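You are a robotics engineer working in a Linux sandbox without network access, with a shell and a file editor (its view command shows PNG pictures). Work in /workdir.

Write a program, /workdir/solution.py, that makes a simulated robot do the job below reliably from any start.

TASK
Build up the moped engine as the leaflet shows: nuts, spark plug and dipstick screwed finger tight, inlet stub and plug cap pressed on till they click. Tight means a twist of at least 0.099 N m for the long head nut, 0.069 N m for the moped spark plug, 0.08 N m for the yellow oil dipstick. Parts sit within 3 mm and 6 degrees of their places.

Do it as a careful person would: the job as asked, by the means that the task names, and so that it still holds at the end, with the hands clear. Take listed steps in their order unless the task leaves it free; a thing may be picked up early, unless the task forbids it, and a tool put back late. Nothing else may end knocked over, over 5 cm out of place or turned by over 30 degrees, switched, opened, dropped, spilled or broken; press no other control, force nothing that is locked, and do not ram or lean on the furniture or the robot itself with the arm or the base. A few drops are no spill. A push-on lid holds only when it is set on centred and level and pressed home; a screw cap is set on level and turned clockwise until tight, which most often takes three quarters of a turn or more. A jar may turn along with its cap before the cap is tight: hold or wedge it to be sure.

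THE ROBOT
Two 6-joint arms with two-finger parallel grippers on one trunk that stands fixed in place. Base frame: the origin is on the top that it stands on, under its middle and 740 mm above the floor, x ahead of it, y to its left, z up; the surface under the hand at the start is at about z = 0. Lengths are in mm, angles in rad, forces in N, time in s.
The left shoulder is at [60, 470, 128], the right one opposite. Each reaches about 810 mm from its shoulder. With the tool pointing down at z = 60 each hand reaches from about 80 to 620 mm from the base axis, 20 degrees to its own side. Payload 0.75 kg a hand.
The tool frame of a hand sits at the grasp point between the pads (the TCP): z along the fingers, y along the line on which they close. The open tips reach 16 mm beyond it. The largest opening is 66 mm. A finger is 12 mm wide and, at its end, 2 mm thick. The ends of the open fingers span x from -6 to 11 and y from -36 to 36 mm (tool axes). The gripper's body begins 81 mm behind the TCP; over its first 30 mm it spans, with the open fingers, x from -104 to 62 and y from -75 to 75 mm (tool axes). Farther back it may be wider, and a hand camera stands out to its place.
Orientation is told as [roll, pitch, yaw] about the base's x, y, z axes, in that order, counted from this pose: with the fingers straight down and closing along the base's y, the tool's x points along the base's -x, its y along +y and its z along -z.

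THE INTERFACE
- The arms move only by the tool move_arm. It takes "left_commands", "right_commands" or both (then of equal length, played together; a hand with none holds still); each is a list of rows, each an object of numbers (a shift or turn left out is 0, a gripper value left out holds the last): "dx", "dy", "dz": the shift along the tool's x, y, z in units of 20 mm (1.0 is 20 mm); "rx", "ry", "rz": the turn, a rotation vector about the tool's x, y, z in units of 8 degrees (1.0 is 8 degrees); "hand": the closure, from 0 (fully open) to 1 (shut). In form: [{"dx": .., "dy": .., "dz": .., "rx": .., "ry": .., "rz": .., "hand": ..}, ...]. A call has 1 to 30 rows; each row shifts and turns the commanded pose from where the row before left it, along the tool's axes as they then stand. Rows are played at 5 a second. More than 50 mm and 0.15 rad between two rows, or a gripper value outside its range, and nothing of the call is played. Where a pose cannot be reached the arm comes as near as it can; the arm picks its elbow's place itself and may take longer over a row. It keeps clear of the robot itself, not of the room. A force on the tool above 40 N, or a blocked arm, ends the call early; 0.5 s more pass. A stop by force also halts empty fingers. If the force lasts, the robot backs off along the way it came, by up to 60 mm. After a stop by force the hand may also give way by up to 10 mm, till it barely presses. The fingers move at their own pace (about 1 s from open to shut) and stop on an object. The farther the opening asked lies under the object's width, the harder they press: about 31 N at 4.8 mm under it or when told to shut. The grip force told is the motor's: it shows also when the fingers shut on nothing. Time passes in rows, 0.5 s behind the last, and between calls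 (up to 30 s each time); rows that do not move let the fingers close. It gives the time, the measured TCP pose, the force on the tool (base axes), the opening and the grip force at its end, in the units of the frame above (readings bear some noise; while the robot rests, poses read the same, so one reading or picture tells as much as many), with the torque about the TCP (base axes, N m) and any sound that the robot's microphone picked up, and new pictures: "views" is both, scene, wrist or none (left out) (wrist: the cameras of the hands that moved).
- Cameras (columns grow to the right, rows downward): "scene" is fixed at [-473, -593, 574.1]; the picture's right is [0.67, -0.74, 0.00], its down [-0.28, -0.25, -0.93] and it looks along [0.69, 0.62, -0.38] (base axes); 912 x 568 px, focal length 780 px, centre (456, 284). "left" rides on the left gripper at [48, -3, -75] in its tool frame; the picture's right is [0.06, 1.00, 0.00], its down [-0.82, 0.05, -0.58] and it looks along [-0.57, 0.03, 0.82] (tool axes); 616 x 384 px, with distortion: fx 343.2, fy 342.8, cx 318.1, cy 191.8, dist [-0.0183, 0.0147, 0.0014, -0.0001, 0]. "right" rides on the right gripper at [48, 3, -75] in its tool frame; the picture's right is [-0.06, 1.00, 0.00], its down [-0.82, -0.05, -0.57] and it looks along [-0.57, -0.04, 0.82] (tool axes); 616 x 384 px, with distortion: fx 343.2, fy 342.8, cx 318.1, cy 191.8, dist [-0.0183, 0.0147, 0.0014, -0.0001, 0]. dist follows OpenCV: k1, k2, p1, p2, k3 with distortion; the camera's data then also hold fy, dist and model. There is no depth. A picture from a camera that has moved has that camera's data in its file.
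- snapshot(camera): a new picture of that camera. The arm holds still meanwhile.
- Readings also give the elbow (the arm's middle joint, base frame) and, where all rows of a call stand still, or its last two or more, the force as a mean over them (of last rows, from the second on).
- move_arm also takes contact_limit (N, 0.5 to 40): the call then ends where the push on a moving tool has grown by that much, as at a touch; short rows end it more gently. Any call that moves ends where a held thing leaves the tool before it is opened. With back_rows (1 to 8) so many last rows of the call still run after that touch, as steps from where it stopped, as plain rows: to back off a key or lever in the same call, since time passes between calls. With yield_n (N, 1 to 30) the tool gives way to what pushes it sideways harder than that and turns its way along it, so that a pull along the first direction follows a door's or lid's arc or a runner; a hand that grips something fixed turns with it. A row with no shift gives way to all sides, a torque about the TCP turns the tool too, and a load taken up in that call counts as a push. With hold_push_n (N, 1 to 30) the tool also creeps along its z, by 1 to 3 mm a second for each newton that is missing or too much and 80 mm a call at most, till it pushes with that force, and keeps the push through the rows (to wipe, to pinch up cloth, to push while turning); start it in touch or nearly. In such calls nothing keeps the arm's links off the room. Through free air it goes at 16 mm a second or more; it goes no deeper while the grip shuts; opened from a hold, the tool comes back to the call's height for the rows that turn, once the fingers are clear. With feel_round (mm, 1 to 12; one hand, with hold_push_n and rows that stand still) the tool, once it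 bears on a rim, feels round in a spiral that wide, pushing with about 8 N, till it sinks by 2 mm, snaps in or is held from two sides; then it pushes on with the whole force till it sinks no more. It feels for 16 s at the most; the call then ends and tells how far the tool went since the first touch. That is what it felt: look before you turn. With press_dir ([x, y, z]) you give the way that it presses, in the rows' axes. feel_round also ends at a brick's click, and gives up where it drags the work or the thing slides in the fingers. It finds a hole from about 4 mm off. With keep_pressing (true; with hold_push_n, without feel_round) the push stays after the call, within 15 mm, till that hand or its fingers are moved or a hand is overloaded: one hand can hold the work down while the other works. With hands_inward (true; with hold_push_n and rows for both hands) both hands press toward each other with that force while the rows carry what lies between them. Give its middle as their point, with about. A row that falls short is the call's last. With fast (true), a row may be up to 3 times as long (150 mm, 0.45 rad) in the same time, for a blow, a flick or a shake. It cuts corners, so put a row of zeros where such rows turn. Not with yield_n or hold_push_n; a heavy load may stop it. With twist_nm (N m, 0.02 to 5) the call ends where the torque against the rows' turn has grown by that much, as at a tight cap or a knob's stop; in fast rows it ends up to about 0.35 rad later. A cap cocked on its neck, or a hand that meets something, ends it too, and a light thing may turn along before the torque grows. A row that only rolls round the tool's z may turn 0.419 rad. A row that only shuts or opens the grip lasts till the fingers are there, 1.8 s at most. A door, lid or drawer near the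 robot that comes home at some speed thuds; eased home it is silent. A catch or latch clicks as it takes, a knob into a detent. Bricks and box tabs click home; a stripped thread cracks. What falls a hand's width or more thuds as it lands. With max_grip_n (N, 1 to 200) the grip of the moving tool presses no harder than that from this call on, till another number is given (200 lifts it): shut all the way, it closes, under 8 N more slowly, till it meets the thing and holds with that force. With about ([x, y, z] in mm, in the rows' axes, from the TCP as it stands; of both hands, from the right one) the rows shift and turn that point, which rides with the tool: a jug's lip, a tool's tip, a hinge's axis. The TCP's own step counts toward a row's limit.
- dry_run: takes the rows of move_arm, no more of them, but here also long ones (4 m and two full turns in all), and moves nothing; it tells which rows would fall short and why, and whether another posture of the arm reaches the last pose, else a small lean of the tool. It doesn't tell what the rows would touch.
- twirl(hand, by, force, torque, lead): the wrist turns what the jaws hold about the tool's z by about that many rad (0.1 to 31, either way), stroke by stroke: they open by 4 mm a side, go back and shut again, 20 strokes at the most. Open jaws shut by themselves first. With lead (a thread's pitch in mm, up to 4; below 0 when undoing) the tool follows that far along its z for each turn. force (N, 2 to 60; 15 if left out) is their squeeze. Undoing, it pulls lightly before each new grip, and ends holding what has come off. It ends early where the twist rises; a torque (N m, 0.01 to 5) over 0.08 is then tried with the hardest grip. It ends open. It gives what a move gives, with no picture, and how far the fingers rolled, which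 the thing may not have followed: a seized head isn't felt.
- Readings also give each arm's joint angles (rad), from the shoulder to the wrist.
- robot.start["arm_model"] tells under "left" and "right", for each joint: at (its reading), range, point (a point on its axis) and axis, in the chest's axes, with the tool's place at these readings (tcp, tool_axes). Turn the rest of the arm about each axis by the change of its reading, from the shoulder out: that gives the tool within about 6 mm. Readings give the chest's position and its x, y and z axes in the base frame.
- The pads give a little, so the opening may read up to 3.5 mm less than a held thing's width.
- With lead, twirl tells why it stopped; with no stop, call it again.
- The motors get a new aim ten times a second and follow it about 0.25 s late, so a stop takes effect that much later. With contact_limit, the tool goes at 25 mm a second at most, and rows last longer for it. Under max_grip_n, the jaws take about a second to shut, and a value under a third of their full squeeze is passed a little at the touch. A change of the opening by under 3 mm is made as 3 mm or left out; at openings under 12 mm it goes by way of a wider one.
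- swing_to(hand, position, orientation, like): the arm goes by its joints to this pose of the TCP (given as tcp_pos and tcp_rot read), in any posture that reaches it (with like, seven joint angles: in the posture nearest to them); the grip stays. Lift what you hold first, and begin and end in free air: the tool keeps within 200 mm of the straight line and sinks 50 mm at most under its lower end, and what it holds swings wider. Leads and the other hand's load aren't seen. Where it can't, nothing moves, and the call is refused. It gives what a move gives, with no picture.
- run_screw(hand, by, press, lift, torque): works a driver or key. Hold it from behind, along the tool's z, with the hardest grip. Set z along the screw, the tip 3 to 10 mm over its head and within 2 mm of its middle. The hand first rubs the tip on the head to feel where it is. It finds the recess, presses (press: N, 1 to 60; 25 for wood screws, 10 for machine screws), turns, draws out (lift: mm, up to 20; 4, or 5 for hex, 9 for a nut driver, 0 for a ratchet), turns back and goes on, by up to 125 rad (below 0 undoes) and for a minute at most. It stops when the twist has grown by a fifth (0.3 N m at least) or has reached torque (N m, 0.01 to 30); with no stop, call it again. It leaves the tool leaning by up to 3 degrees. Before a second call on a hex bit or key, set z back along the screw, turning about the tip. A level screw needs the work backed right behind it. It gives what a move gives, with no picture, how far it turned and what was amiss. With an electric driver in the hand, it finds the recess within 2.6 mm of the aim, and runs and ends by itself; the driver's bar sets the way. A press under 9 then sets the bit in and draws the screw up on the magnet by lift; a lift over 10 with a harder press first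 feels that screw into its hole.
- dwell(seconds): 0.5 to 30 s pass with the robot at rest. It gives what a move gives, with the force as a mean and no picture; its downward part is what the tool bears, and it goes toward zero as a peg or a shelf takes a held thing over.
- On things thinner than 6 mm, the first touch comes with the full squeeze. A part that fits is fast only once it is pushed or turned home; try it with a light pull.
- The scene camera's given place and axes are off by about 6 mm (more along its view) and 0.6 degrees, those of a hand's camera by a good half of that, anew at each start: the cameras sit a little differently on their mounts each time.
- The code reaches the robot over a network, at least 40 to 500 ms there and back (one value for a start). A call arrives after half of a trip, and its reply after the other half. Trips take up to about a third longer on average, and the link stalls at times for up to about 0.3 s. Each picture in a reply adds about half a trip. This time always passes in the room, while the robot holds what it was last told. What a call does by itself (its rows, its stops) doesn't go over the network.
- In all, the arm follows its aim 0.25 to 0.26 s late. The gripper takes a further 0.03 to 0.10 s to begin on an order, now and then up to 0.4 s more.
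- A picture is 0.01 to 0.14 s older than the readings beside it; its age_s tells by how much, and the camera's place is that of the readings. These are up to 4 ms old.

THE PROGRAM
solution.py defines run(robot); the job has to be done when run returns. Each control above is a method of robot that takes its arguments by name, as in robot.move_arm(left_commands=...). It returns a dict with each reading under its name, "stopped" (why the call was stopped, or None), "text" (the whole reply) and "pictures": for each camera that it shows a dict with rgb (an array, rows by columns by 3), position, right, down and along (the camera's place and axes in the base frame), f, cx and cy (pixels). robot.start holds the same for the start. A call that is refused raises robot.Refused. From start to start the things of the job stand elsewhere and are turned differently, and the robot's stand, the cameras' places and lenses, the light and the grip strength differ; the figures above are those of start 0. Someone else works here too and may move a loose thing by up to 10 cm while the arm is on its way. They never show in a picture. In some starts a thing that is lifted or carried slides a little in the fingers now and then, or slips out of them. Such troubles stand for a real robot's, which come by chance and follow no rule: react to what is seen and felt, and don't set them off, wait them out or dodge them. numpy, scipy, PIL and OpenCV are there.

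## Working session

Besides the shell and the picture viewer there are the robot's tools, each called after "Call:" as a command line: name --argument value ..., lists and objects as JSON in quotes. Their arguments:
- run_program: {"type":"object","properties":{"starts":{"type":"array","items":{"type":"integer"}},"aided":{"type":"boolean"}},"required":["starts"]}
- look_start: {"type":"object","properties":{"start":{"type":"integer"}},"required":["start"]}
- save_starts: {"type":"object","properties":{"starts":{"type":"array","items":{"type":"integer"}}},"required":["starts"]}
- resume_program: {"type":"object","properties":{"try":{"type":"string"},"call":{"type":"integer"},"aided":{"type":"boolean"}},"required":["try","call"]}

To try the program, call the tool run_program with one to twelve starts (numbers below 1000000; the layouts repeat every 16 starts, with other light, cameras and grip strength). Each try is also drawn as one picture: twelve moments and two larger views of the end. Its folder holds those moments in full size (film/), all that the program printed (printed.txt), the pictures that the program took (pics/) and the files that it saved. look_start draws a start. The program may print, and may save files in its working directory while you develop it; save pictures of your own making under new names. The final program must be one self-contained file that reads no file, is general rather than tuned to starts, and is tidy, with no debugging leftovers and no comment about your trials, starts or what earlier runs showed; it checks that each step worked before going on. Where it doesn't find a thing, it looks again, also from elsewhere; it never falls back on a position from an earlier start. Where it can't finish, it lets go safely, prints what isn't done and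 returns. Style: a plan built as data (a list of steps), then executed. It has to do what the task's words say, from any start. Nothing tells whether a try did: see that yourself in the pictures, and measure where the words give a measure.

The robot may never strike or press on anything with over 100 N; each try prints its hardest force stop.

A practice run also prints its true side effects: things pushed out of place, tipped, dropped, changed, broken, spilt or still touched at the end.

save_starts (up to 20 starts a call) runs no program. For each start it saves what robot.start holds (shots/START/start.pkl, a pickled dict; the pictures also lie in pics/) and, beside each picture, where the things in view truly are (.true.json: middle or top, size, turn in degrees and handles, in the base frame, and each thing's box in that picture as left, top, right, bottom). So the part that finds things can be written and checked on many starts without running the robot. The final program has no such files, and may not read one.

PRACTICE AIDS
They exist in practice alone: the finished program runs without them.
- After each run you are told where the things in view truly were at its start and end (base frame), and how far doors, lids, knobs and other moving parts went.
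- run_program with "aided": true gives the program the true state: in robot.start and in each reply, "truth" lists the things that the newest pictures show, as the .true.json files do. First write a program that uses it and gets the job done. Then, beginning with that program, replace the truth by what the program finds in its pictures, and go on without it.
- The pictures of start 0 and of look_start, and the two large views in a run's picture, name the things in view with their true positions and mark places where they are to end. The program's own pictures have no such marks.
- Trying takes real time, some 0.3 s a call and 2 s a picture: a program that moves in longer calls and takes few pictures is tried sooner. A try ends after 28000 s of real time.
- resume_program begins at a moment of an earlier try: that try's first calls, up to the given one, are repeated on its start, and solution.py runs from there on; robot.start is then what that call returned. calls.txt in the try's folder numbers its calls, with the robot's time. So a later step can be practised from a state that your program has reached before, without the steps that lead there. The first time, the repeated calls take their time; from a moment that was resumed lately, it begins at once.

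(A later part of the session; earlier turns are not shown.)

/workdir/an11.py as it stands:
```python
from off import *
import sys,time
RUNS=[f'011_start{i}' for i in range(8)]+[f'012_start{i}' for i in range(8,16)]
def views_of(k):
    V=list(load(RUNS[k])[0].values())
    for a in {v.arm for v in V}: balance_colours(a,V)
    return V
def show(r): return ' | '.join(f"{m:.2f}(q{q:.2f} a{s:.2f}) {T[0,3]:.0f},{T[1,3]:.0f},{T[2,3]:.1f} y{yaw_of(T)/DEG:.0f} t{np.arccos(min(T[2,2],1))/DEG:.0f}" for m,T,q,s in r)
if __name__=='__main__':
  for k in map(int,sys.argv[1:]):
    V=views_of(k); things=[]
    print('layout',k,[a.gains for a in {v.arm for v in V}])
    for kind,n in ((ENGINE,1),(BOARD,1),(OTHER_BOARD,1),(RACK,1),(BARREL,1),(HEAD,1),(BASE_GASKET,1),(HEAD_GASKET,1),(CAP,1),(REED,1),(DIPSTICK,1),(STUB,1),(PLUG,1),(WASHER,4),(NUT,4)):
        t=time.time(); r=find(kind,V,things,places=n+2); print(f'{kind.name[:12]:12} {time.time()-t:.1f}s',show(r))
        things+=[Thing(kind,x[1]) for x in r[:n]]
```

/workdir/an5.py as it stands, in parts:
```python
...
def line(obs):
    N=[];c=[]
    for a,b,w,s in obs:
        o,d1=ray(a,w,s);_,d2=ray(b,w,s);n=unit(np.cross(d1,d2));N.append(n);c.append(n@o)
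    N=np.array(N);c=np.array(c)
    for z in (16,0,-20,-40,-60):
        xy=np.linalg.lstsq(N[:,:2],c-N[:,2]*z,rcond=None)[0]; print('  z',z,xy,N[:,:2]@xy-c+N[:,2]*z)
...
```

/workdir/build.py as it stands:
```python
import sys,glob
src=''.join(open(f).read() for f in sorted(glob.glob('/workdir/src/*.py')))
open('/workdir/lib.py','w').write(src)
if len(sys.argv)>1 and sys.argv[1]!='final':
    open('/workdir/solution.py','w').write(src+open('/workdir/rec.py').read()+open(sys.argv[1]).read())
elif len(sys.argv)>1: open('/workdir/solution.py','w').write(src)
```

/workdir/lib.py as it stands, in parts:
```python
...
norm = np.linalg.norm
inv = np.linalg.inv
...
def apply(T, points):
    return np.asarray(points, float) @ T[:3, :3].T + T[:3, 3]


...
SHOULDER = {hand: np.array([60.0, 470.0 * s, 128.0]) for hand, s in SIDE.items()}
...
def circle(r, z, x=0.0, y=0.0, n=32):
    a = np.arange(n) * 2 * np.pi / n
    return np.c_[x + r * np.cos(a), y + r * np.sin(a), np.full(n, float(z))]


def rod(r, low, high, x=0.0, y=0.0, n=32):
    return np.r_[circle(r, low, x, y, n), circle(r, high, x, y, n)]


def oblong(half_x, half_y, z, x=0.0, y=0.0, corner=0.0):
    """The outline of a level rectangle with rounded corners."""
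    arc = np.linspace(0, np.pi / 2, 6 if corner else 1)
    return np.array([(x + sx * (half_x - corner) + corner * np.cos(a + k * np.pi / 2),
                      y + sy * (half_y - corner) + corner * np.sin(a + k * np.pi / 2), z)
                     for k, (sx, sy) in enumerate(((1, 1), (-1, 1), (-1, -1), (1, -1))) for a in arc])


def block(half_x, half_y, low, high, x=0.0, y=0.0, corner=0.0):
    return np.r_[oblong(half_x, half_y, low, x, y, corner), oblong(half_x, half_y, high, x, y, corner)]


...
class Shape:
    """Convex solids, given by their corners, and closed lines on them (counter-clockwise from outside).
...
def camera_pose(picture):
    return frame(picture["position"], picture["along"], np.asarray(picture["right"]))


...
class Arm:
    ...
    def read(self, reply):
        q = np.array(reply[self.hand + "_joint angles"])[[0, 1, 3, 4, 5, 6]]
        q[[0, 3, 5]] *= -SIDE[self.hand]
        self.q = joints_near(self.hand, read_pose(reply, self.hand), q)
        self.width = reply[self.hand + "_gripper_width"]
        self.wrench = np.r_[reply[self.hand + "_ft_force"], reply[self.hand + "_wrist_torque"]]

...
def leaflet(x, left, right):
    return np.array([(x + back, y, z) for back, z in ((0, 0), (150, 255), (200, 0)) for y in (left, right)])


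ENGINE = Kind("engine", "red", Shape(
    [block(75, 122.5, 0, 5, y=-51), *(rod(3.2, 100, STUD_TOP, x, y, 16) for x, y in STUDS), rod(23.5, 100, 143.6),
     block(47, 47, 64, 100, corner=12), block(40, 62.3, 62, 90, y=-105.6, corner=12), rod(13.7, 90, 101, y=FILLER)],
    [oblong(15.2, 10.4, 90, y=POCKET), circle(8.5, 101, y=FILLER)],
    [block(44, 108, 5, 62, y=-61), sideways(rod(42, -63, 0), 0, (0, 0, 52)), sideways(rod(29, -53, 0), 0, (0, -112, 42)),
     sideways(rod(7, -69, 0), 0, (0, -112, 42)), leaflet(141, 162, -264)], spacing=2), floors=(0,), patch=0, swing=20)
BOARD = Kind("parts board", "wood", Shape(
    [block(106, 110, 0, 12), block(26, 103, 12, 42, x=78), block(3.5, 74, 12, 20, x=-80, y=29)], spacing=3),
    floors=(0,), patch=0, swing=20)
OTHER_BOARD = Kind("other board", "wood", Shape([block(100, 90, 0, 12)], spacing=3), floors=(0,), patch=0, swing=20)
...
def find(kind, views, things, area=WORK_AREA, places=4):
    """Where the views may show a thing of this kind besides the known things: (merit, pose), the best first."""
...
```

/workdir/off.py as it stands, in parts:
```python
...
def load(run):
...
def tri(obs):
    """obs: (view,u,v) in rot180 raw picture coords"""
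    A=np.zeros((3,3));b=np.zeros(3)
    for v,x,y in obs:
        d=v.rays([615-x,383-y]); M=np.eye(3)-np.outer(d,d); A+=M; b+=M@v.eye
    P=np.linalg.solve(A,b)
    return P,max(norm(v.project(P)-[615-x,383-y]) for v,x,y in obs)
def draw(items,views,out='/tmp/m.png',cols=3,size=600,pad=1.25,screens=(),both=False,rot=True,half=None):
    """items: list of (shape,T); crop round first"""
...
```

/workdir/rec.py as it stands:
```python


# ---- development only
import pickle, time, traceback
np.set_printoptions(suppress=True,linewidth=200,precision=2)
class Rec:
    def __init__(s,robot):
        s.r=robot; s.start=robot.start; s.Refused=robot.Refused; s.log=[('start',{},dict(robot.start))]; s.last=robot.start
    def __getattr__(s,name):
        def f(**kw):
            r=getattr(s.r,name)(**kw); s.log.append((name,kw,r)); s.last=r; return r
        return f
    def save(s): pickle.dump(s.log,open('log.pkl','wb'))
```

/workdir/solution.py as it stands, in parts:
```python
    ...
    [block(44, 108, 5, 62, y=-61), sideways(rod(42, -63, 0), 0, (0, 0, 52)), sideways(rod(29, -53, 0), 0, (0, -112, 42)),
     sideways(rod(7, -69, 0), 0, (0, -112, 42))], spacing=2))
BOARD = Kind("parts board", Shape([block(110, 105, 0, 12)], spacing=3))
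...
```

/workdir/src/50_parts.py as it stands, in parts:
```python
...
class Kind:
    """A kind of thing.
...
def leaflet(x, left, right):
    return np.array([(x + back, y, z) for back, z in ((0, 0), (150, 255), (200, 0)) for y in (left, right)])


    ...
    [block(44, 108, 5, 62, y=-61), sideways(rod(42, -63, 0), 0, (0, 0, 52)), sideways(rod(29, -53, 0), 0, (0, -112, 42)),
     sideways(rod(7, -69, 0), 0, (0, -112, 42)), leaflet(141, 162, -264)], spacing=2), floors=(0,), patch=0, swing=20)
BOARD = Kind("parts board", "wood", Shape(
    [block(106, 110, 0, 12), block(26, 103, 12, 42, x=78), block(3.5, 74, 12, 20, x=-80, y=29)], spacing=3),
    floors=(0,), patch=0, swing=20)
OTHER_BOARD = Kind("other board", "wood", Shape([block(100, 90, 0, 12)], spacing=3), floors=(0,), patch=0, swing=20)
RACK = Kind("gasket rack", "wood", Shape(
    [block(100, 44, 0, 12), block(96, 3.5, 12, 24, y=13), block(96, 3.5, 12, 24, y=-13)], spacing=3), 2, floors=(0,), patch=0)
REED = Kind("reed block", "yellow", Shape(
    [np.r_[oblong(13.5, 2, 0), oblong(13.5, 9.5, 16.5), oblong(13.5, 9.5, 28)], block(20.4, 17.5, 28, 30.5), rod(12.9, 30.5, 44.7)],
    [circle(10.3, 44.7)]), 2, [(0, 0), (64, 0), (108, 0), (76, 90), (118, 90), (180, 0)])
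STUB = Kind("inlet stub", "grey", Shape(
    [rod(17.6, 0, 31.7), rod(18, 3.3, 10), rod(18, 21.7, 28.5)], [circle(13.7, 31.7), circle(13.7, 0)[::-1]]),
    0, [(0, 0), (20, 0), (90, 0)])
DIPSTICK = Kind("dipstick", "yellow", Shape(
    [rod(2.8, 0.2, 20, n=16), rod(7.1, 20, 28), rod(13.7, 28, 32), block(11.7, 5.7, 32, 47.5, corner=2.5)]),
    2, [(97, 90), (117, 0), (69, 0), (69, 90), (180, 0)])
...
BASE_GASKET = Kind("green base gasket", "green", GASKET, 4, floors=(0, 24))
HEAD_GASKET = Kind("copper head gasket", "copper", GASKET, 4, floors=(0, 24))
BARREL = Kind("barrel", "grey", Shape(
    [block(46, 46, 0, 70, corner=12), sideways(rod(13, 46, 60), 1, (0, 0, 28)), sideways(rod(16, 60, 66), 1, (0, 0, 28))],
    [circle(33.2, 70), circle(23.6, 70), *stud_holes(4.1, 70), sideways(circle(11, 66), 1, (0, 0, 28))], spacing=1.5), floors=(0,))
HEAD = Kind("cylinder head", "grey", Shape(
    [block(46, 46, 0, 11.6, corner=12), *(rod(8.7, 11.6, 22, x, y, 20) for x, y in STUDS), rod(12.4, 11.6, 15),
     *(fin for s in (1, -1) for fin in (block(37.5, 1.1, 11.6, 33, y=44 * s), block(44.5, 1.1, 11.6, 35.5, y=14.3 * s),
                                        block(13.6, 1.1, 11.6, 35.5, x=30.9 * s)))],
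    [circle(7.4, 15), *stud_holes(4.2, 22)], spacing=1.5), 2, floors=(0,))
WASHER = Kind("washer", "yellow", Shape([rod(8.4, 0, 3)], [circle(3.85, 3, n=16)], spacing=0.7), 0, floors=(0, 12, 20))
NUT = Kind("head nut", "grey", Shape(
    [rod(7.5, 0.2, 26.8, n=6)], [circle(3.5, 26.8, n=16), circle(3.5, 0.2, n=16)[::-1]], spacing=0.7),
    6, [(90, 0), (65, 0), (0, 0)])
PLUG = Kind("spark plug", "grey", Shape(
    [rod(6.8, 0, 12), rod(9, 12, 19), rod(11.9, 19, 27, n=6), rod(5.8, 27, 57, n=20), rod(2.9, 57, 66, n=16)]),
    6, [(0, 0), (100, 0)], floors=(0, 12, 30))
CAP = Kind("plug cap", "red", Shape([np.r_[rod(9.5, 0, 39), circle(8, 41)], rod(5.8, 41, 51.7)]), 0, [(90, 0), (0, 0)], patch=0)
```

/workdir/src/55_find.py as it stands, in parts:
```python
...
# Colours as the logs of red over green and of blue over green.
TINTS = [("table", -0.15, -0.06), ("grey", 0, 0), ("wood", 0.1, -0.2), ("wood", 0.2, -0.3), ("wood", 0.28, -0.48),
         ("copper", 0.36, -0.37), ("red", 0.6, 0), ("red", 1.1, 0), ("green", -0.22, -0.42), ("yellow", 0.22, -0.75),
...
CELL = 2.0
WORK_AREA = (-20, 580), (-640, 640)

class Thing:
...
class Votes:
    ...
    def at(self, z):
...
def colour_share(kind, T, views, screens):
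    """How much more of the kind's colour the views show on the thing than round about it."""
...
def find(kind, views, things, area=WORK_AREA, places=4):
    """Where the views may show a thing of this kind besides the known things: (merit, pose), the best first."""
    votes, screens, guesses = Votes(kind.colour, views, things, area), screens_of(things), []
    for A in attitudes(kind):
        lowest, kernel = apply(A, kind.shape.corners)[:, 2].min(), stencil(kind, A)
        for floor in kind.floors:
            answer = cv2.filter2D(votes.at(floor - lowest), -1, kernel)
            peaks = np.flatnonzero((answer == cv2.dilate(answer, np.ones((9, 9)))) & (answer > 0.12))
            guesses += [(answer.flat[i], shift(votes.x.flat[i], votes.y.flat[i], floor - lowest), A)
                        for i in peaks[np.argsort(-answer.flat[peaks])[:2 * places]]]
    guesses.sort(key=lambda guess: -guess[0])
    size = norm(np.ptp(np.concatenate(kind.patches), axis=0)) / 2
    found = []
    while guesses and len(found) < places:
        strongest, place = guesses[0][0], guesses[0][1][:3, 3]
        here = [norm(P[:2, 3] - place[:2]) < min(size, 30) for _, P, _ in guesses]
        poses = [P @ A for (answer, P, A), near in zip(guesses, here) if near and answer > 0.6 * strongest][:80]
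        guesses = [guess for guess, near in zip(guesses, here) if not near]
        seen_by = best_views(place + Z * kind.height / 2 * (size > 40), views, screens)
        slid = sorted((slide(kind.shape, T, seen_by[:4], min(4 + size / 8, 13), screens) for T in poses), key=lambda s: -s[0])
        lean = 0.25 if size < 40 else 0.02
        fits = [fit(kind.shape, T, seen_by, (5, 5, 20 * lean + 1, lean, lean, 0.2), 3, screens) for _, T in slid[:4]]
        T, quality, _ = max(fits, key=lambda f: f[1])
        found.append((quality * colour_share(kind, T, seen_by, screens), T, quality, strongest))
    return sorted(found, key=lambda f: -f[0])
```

View /tmp/m.png

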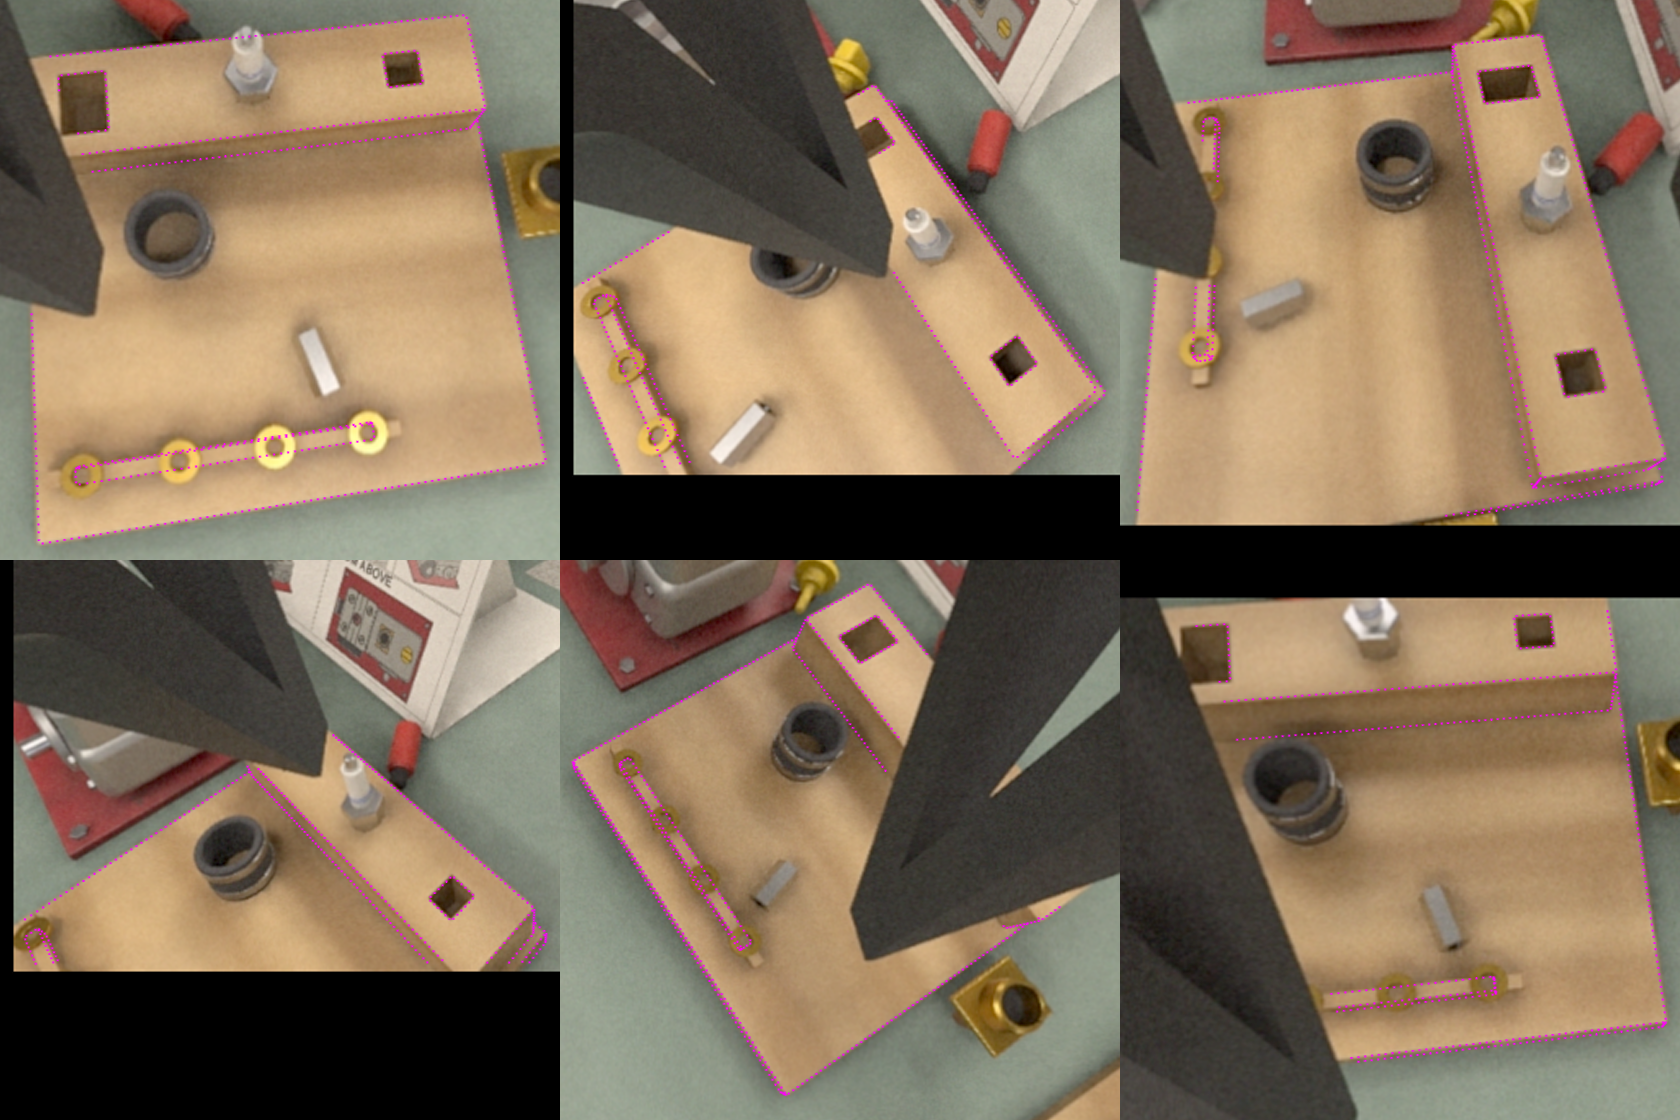

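```bash
cd /workdir; cat > /tmp/a.py <<'E'
from an11 import *
V=views_of(14); t={0:V[12],1:V[13],2:V[21],3:V[23],4:V[20]}
T=find(OTHER_BOARD,V,[],places=2)[0][1]; print(T[:3,3]); E=max(find(ENGINE,V,[],places=3),key=lambda f:f[2])[1]
for n,obs in dict(pin=[(0,418,161),(1,507,476),(3,510,332)],sleeve=[(0,616,174),(1,744,464),(3,597,244)],spring=[(0,516,168),(1,621,458),(3,549,290)],brass=[(0,448,294),(3,625,387)],grey=[(0,543,402),(3,748,392),(4,639,384)],black=[(0,621,302),(4,769,384)],leaf2=[(0,612,119),(3,524,235)],blue=[(0,729,403),(4,780,570)],sheet=[(1,646,75),(2,848,324),(3,364,170)]).items():
    P,e=tri([(t[k],x/1.5,y/1.5) for k,x,y in obs]); print(n,apply(inv(T),P),round(e,1))
B=find(BOARD,V,[],places=2)[0][1]
print(E[:3,3])
for k in (0,5,9,10,12):
    V=views_of(k); print(k,[ (find(K,V,[],places=3)[0][1][:3,3]) for K in (BOARD,OTHER_BOARD)], max(find(ENGINE,V,[],places=3),key=lambda f:f[2])[1][:3,3])
V=views_of(14)
draw([(Shape([leaflet(141,162,-264)],spacing=4),E),(Shape([rod(50,0,45),rod(35,45,100),rod(105,0,60,60,-470,8),rod(105,0,60,60,470,8)],spacing=3),np.eye(4))],[V[i] for i in (3,9,14,21,6,18)],size=600,half=310)
E
python3 /tmp/a.py
```

```text
[ 302.05 -398.05   -3.07]
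pin [70.12 61.92 72.83] 0.4
sleeve [ 61.56 -57.81  58.01] 1.1
spring [70.69  2.26 55.71] 0.6
brass [-3.99 49.95 59.3 ] 1.4
grey [-67.53   2.15  48.07] 0.3
black [-14.84 -50.89  49.21] 0.1
leaf2 [131.9  -86.34   6.7 ] 0.1
blue [ -77.5  -130.93    3.53] 1.4
sheet [326.24 -88.17  -1.43] 1.3
[298.9  201.21   0.64]
0 [array([ 287.99, -185.67,   -1.14]), array([ 303.35, -445.69,   -0.86])] [294.06 152.64  -0.49]
5 [array([ 310.84, -194.  ,   -2.61]), array([ 305.94, -443.24,   -0.67])] [293.44 154.32  -0.92]
9 [array([ 298.61, -141.74,   -0.98]), array([ 298.61, -396.35,   -0.7 ])] [287.54 202.8    0.31]
10 [array([ 311.37, -234.94,   -1.52]), array([ 312.38, -491.07,    0.69])] [298.13 108.58  -0.88]
12 [array([ 295.69, -133.27,    0.1 ]), array([ 300.61, -396.5 ,   -0.21])] [291.51 201.2    1.11]
```

View /tmp/m.png

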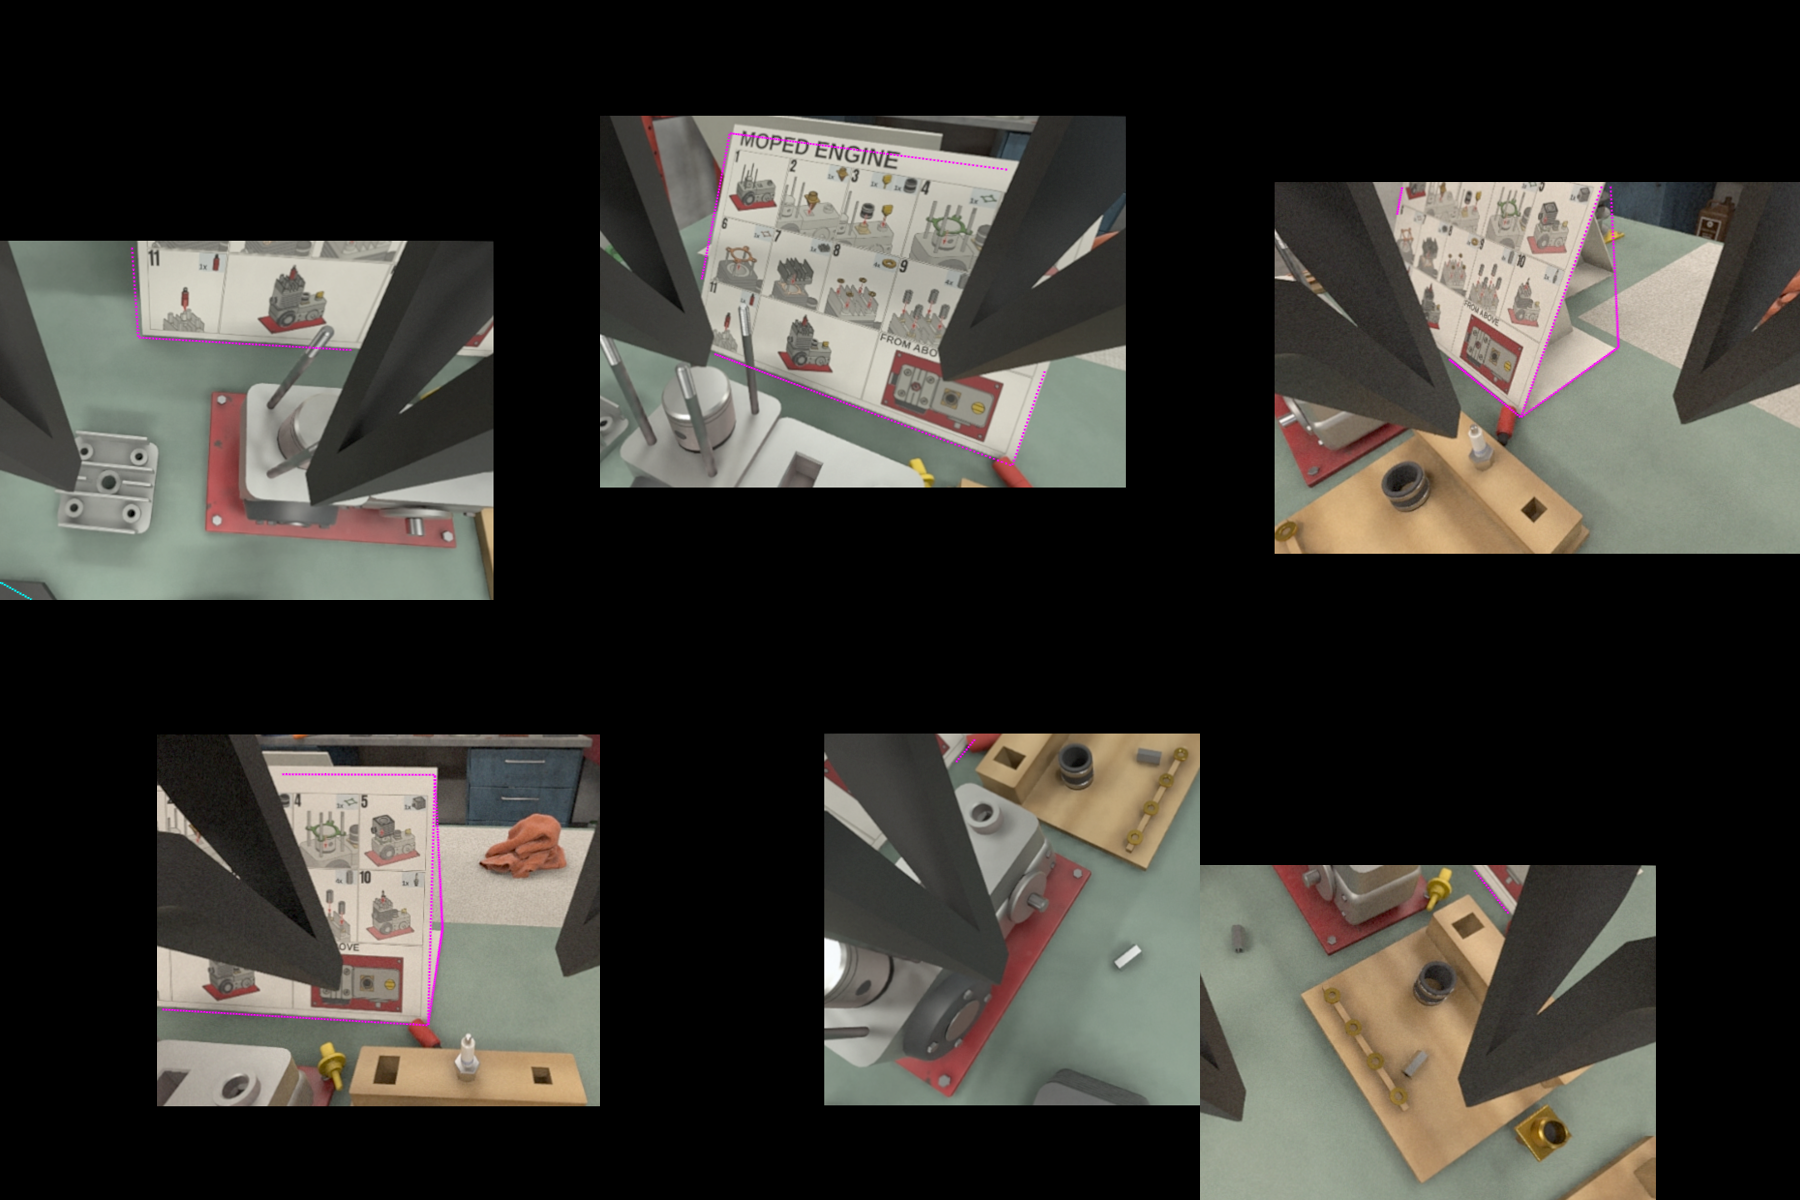

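```bash
cd /workdir; cat > /tmp/a.py <<'E'
from an11 import *
ims=[]
for k in (0,3,7,10):
    log=pickle.load(open(f'runs/{RUNS[k]}/log.pkl','rb')); p=log[0][2]['pictures']['scene']; im=p['rgb'].copy()
    C=camera_pose(p)
    def pr(P): l=apply(inv(C),P); return l[:,:2]/l[:,2:]*p['f']+[p['cx'],p['cy']]
    for P in (circle(52,0),circle(52,45),circle(35,100),circle(20,200),circle(20,300),circle(20,400),circle(112,20,60,-470),circle(75,128,60,-470)):
        cv2.polylines(im,[pr(P).astype(np.int32)],True,(255,0,255))
    ims.append(im)
cv2.imwrite('/tmp/m.png',np.vstack([np.hstack(ims[:2]),np.hstack(ims[2:])])[:,:,::-1])
E
python3 /tmp/a.py
```

```text
(no output)
```

View /tmp/m.png

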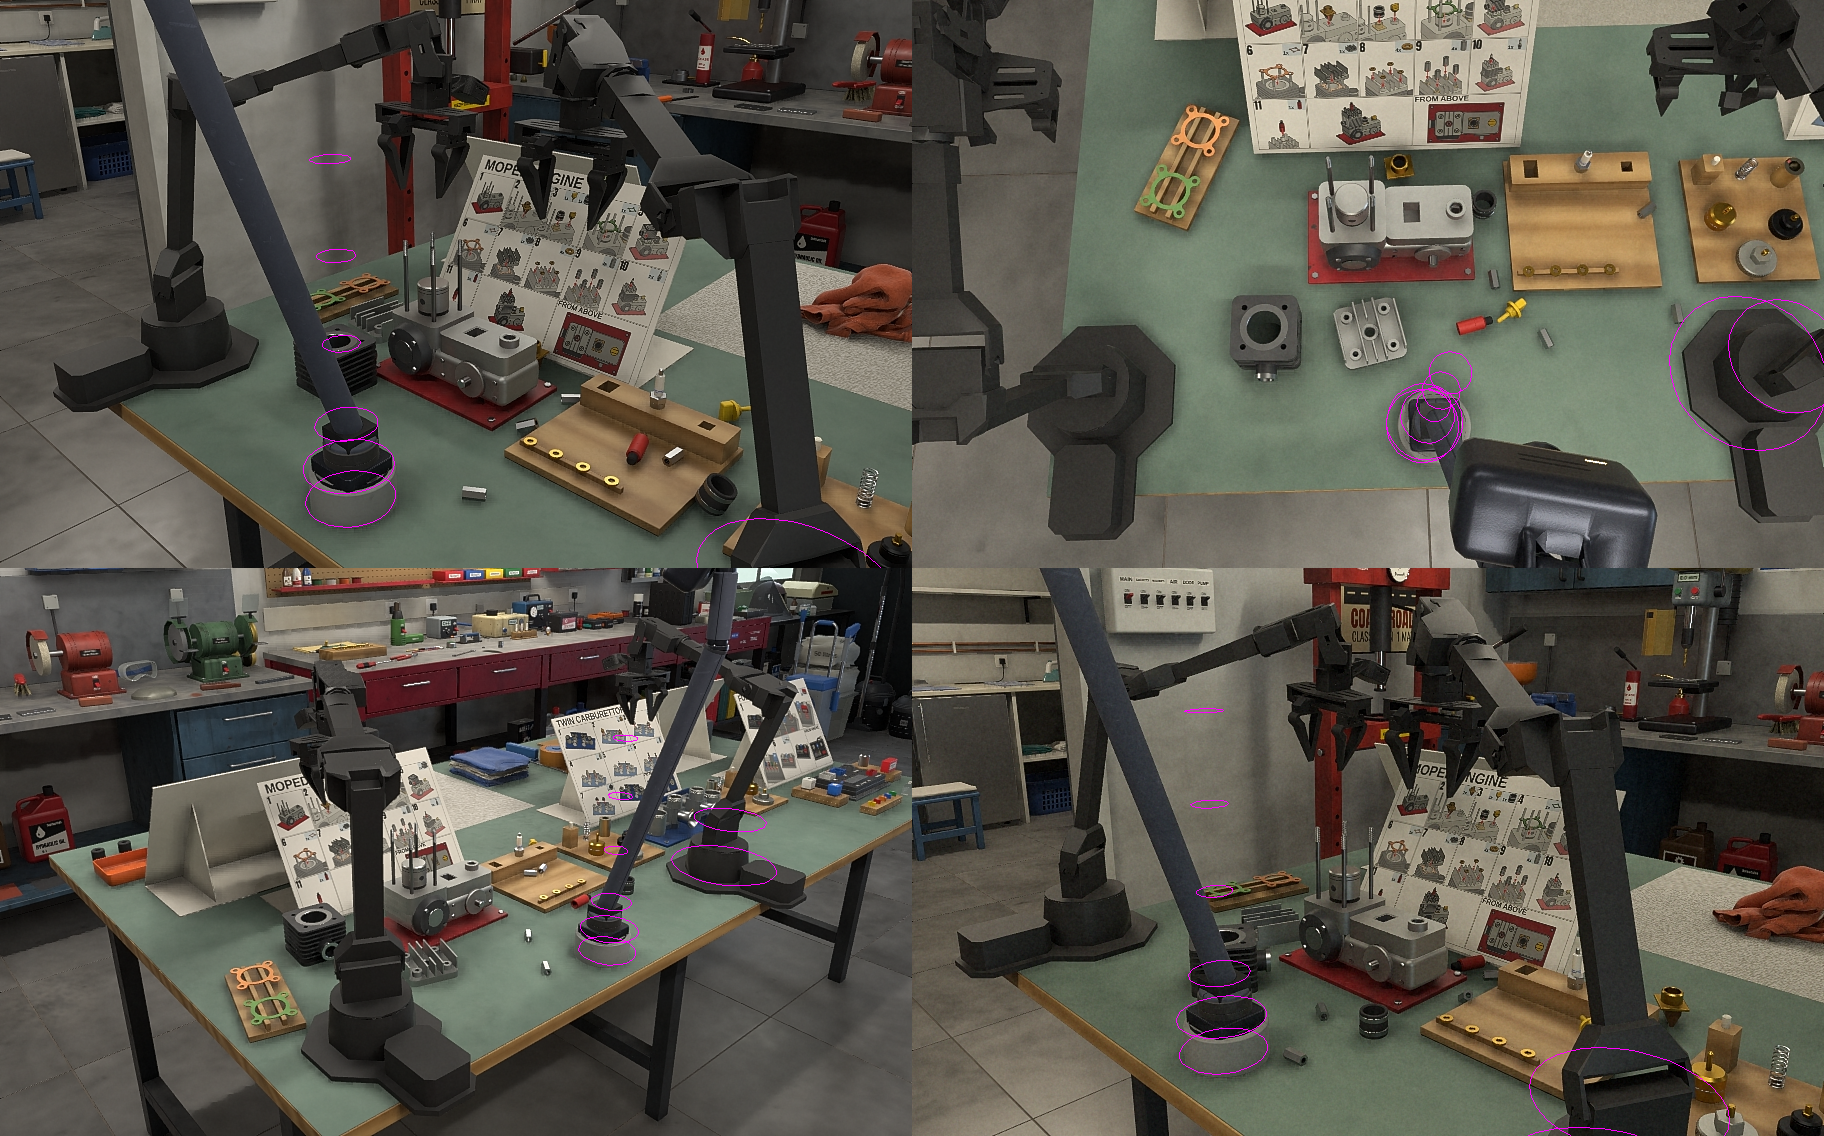

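```bash
cd /workdir; cat show.py; python3 - <<'E'
s=open('src/50_parts.py').read()
s=s.replace("((0, 0), (150, 255), (200, 0))","((0, 0), (152, 264), (200, 0))")
a=s.index('BOARD = Kind("parts'); b=s.index('REED = Kind')
s=s[:a]+'''BOARD = Kind("parts board", "wood", Shape(
    [block(105, 109.6, 0, 12), block(23.8, 104.8, 12, 42, x=76), block(3.2, 75, 12, 20, x=-80, y=30)],
    [oblong(14.2, 10.3, 42, x=76, y=75), oblong(8.3, 8.3, 42, x=76, y=-70)], spacing=3), floors=(0,), patch=0, swing=20)
OTHER_BOARD = Kind("board of the next job", "wood", Shape(
    [block(99.7, 89.6, 0, 12)], [],
    [block(92, 74, 12, 60, x=-4), block(15, 15, 60, 74, x=70, y=62), block(80, 120, 0, 150, y=-250), leaflet(132, -86, -510)],
    spacing=3), floors=(0,), patch=0, swing=20)
RACK = Kind("gasket rack", "wood", Shape(
    [block(100, 44.7, 0, 12), block(95, 3.5, 12, 24, y=13), block(95, 3.5, 12, 24, y=-13)], spacing=3), 2, floors=(0,), patch=0)
STAND = Kind("robot's stand", None, Shape([], bulk=[
    rod(50, 0, 62), rod(35, 62, 100), np.r_[circle(20, 100), circle(20, 450, x=-170)],
    *(rod(r, low, high, *at[:2], n=16) for at in SHOULDER.values() for r, low, high in ((110, 0, 25), (65, 25, 170)))]))
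'''+s[b:]
open('src/50_parts.py','w').write(s)
s=open('src/55_find.py').read()
s=s.replace('''("grey", 0, 0), ("wood", 0.1, -0.2), ("wood", 0.2, -0.3)''','''("grey", 0, 0), ("grey", 0.07, -0.1), ("wood", 0.18, -0.28)''')
s=s.replace("WORK_AREA = (-20, 580), (-640, 640)","WORK_AREA = (-20, 580), (-640, 620)")
s=s.replace("""        found.append((quality * colour_share(kind, T, seen_by, screens), T, quality, strongest))""","""        found.append((quality * (0.25 + 0.75 * colour_share(kind, T, seen_by, screens)), T, quality, strongest))""")
open('src/55_find.py','w').write(s)
E
python3 build.py; cat > an12.py <<'E'
from an11 import *
import json,glob
NAMES={BARREL:'cylinder barrel',HEAD:'cylinder head',BASE_GASKET:'green',HEAD_GASKET:'copper',CAP:'cap',REED:'reed',DIPSTICK:'dipstick',STUB:'stub',PLUG:'spark plug',WASHER:'washer',NUT:'nut'}
def truth(k):
    out=[]
    for f in glob.glob(f'shots/{k}/pics/*.true.json'):
        d=json.load(open(f)); d=d if isinstance(d,list) else d['things']
        for t in d:
            m=t.get('middle')
            if m is not None and not any(n==t['name'] and norm(np.array(m)-p)<2 for n,p in out): out.append((t['name'],np.array(m,float)))
    return out
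if __name__=='__main__':
  for k in map(int,sys.argv[1:]):
    V=views_of(k); things=[Thing(STAND,np.eye(4))]; tr=truth(k); line=[]; t0=time.time()
    for kind,n in ((ENGINE,1),(BOARD,1),(OTHER_BOARD,1),(RACK,1),(BARREL,1),(HEAD,1),(BASE_GASKET,1),(HEAD_GASKET,1),(CAP,1),(REED,1),(DIPSTICK,1),(STUB,1),(PLUG,1),(WASHER,4),(NUT,4)):
        r=find(kind,V,things,places=2*n+3); s=kind.name.split()[-1][:4]+':'
        for j,f in enumerate(r[:n+1]):
            c=apply(f[1],kind.shape.corners); c=(c.min(0)+c.max(0))/2
            ok=kind not in NAMES or any(NAMES[kind] in nm and norm(c-p)<20 for nm,p in tr)
            s+=('/' if j==n else ',' if j else '')+f'{f[0]*100:.0f}'+('' if ok==(j<n) or kind not in NAMES else f'!({c[0]:.0f},{c[1]:.0f})')
        line.append(s); things+=[Thing(kind,x[1]) for x in r[:n]]
    print(k,f'{time.time()-t0:.0f}s',' '.join(line),flush=True)
    pickle.dump([(t.kind.name,t.T) for t in things],open(f'/tmp/things{k}.pkl','wb'))
E
export OMP_NUM_THREADS=1 OPENBLAS_NUM_THREADS=1; (python3 an12.py 0 1 2 3 4 5 6 7 > /tmp/o1 2>&1 & python3 an12.py 8 9 10 11 12 13 14 15 > /tmp/o2 2>&1; wait); cat /tmp/o1 /tmp/o2
```

```text
import json,sys,glob
for s in sys.argv[1:]:
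    seen={}
    for c in ('scene','left','right'):
        for t in json.load(open(f'shots/{s}/pics/000_{c}.true.json'))['things']:
            seen[(t['name'],tuple(t['centre']))]=t
    print('START',s)
    for k,t in sorted(seen.items()):
        print('  ',t['name'],[int(v) for v in t['centre']],[int(v) for v in t['size']],t['yaw'],t['tilt'],t['foot_top_z'], {a:b for a,b in t.items() if a not in('name','centre','size','yaw','tilt','foot_top_z','box')} or '')
Still running in the background as job /tmp/bash_jobs.1000/ec2fb59aeb95 (pid 3328).
```

```bash
cd /workdir; sed -i "s/t.get('middle')/t.get('centre')/" an12.py; sleep 45; cat /tmp/o1 /tmp/o2 | sed -E 's/!\([-0-9,]*\)//g'
```

```text
0 64s engi:24/14 boar:59/25 job:79/41 rack:54/40 barr:65/17 head:55/9 gask:58/19 gask:58/24 cap:38/32 bloc:59/29 dips:71/32 stub:35/30 plug:38/25 wash:32,19,17,17/7 nut:59,48,41,38/34
1 84s engi:28/12 boar:47/29 job:53/46 rack:52/38 barr:62/17 head:65/12 gask:60/24 gask:54/24 cap:70/31 bloc:61/13 dips:58/9 stub:41/33 plug:34/27 wash:11,6,6,6/5 nut:52,45,44,40/40
2 97s engi:25/12 boar:55/32 job:59/39 rack:51/27 barr:57/20 head:52/16 gask:53/25 gask:49/17 cap:68/41 bloc:60/33 dips:37/27 stub:58/29 plug:30/29 wash:74,49,48,43/29 nut:52,48,47,46/42
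3 109s engi:28/13 boar:54/29 job:52/40 rack:54/45 barr:65/15 head:51/11 gask:61/18 gask:54/21 cap:81/37 bloc:58/17 dips:75/21 stub:50/34 plug:39/39 wash:70,19,13 nut:70,57,54,42/42
4 103s engi:29/10 boar:54/28 job:51/42 rack:53/38 barr:68/13 head:54/12 gask:60/19 gask:57/20 cap:82/38 bloc:18/15 dips:75/20 stub:50/49 plug:35/31 wash:70,28,26,7 nut:69,58,57,41/37
5 93s engi:28/15 boar:57/30 job:88/44 rack:54/42 barr:65/18 head:56/15 gask:60/19 gask:57/20 cap:73/32 bloc:55/13 dips:72/17 stub:56/33 plug:33/25 wash:67,35,19,17/17 nut:59,58,50,32/29
6 102s engi:28/12 boar:54/34 job:50/21 rack:53/27 barr:68/16 head:54/9 gask:57/17 gask:55/20 cap:93/35 bloc:61/30 dips:74/15 stub:52/37 plug:22/19 wash:15,15,11,6/0 nut:73,55,53,43/38
8 56s engi:29/14 boar:59/27 job:50/44 rack:33/30 barr:71/21 head:19/13 gask:12 gask: cap:59/36 bloc:60/43 dips:75/31 stub:57/33 plug:36/26 wash:72,70,62,60/35 nut:54,48,42,33/30
9 96s engi:28/12 boar:60/24 job:94/65 rack:62/30 barr:73/20 head:53/19 gask:59/23 gask:60/21 cap:59/55 bloc:42/15 dips:73/19 stub:54/40 plug:32/20 wash:72,69,68,67/14 nut:58,48,45,43/36
10 98s engi:28/10 boar:51/25 job:61/44 rack:53/40 barr:65/15 head:56/14 gask:57/23 gask:56/21 cap:73/36 bloc:53/22 dips:21/18 stub:52/40 plug:30/26 wash:25,19,14 nut:59,50,48,48/47
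11 105s engi:31/15 boar:58/24 job:67/29 rack:58/27 barr:68/27 head:62/17 gask:60/18 gask:61/20 cap:74/38 bloc:67/22 dips:66/19 stub:34/32 plug:45/43 wash:50,43,39,32/14 nut:42,42,38,28/26
12 91s engi:27/11 boar:60/29 job:94/68 rack:63/26 barr:63/22 head:54/18 gask:56/17 gask:58/12 cap:66/37 bloc:48/19 dips:68/21 stub:47/40 plug:29/27 wash:71,70,68,67/26 nut:63,47,38,35/33
13 107s engi:28/12 boar:56/23 job:48/37 rack:55/40 barr:63/22 head:56/20 gask:55/24 gask:53/17 cap:63/34 bloc:61/36 dips:73/38 stub:58/36 plug:31/28 wash:51,49,36,35/31 nut:56,51,43,38/38
14 102s engi:23/12 boar:59/34 job:91/51 rack:65/25 barr:72/17 head:61/14 gask:59/23 gask:59/24 cap:63/31 bloc:63/26 dips:71/20 stub:53/34 plug:30/25 wash:70,68,66,66/63 nut:69,60,51,45/36
```

```bash
cd /workdir; pkill -f an12.py; python3 - <<'E'
s=open('src/50_parts.py').read()
a=s.index('OTHER_BOARD = Kind'); b=s.index('RACK = Kind')
s=s[:a]+'''SURROUNDINGS = Kind("leaflets and the next job", None, Shape([], bulk=[
    leaflet(141, 162, -264), leaflet(142, -684, -1100), block(100, 90, 0, 12, 10, -598), block(92, 74, 12, 60, 6, -598),
    block(15, 15, 60, 74, 80, -536), block(80, 120, 0, 150, 10, -848)]))
'''+s[b:]
s=s.replace("(0, -112, 42)), leaflet(141, 162, -264)], spacing=2)","(0, -112, 42))], spacing=2)")
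open('src/50_parts.py','w').write(s)
s=open('an12.py').read()
s=s.replace("(OTHER_BOARD,1),","").replace("line.append(s); things+=[Thing(kind,x[1]) for x in r[:n]]","line.append(s); things+=[Thing(kind,x[1]) for x in r[:n]]+([Thing(SURROUNDINGS,r[0][1])] if kind is ENGINE else [])")
open('an12.py','w').write(s)
E
python3 build.py; export OMP_NUM_THREADS=1 OPENBLAS_NUM_THREADS=1; python3 an12.py 1 > /tmp/o1 & python3 -m cProfile -s tottime an12.py 8 | head -28 | cut -c1-300; wait; cat /tmp/o1
```

```text
8 115s engi:30/15 boar:59/31 rack:57/34 barr:71/14 head:57/11 gask:57/16 gask:55/19 cap:59!(426,-324)/36 bloc:60/25 dips:75/21 stub:57/35 plug:33!(355,306)/27 wash:72,70,62,60/26 nut:52,49,42,33/30!(50,-219)
         34962211 function calls (34947216 primitive calls) in 115.889 seconds

   Ordered by: internal time

   ncalls  tottime  percall  cumtime  percall filename:lineno(function)
  2777482   27.522    0.000   27.522    0.000 {method 'reduce' of 'numpy.ufunc' objects}
   181577   12.441    0.000   55.420    0.000 lib.py:217(hides)
   583349   11.911    0.000   37.691    0.000 lib.py:222(pass_near)
     1173   10.256    0.009   10.256    0.009 {filter2D}
    51091    9.579    0.000    9.579    0.000 {remap}
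   714416    3.355    0.000   14.100    0.000 _linalg.py:2623(norm)
    92347    3.128    0.000    3.146    0.000 lib.py:300(project)
    16039    2.874    0.000   14.868    0.001 lib.py:349(profile)
    24183    2.161    0.000   18.101    0.001 lib.py:324(contrast)
   406595    2.097    0.000    2.207    0.000 lib.py:49(apply)
    15434    2.049    0.000   49.631    0.003 lib.py:315(shows)
    16039    1.840    0.000   17.835    0.001 lib.py:354(search)
      960    1.534    0.002    1.534    0.002 {warpPerspective}
   611543    1.357    0.000    1.357    0.000 _methods.py:98(_clip)
   181603    1.137    0.000    2.452    0.000 _linalg.py:557(inv)
     1173    1.123    0.001    2.712    0.002 lib.py:833(at)
     2781    1.096    0.000   48.583    0.017 lib.py:878(slide)
   597964    0.786    0.000    2.797    0.000 numeric.py:680(flatnonzero)
    28247    0.784    0.000    3.148    0.000 lib.py:341(move)
    13442    0.657    0.000   14.796    0.001 lib.py:236(outline)
    13442    0.607    0.000   65.169    0.005 lib.py:335(__init__)
   599388    0.604    0.000    2.631    0.000 fromnumeric.py:2241(clip)
1 110s engi:28/12 boar:47/29 rack:52/38 barr:62/17 head:65/12 gask:60/24 gask:54/24 cap:69!(402,-108)/31 bloc:61/13 dips:58/23 stub:41/33 plug:34!(316,244)/27 wash:65,65,62,59/11 nut:47,45!(432,261),44,40/40!(154,-8)
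```

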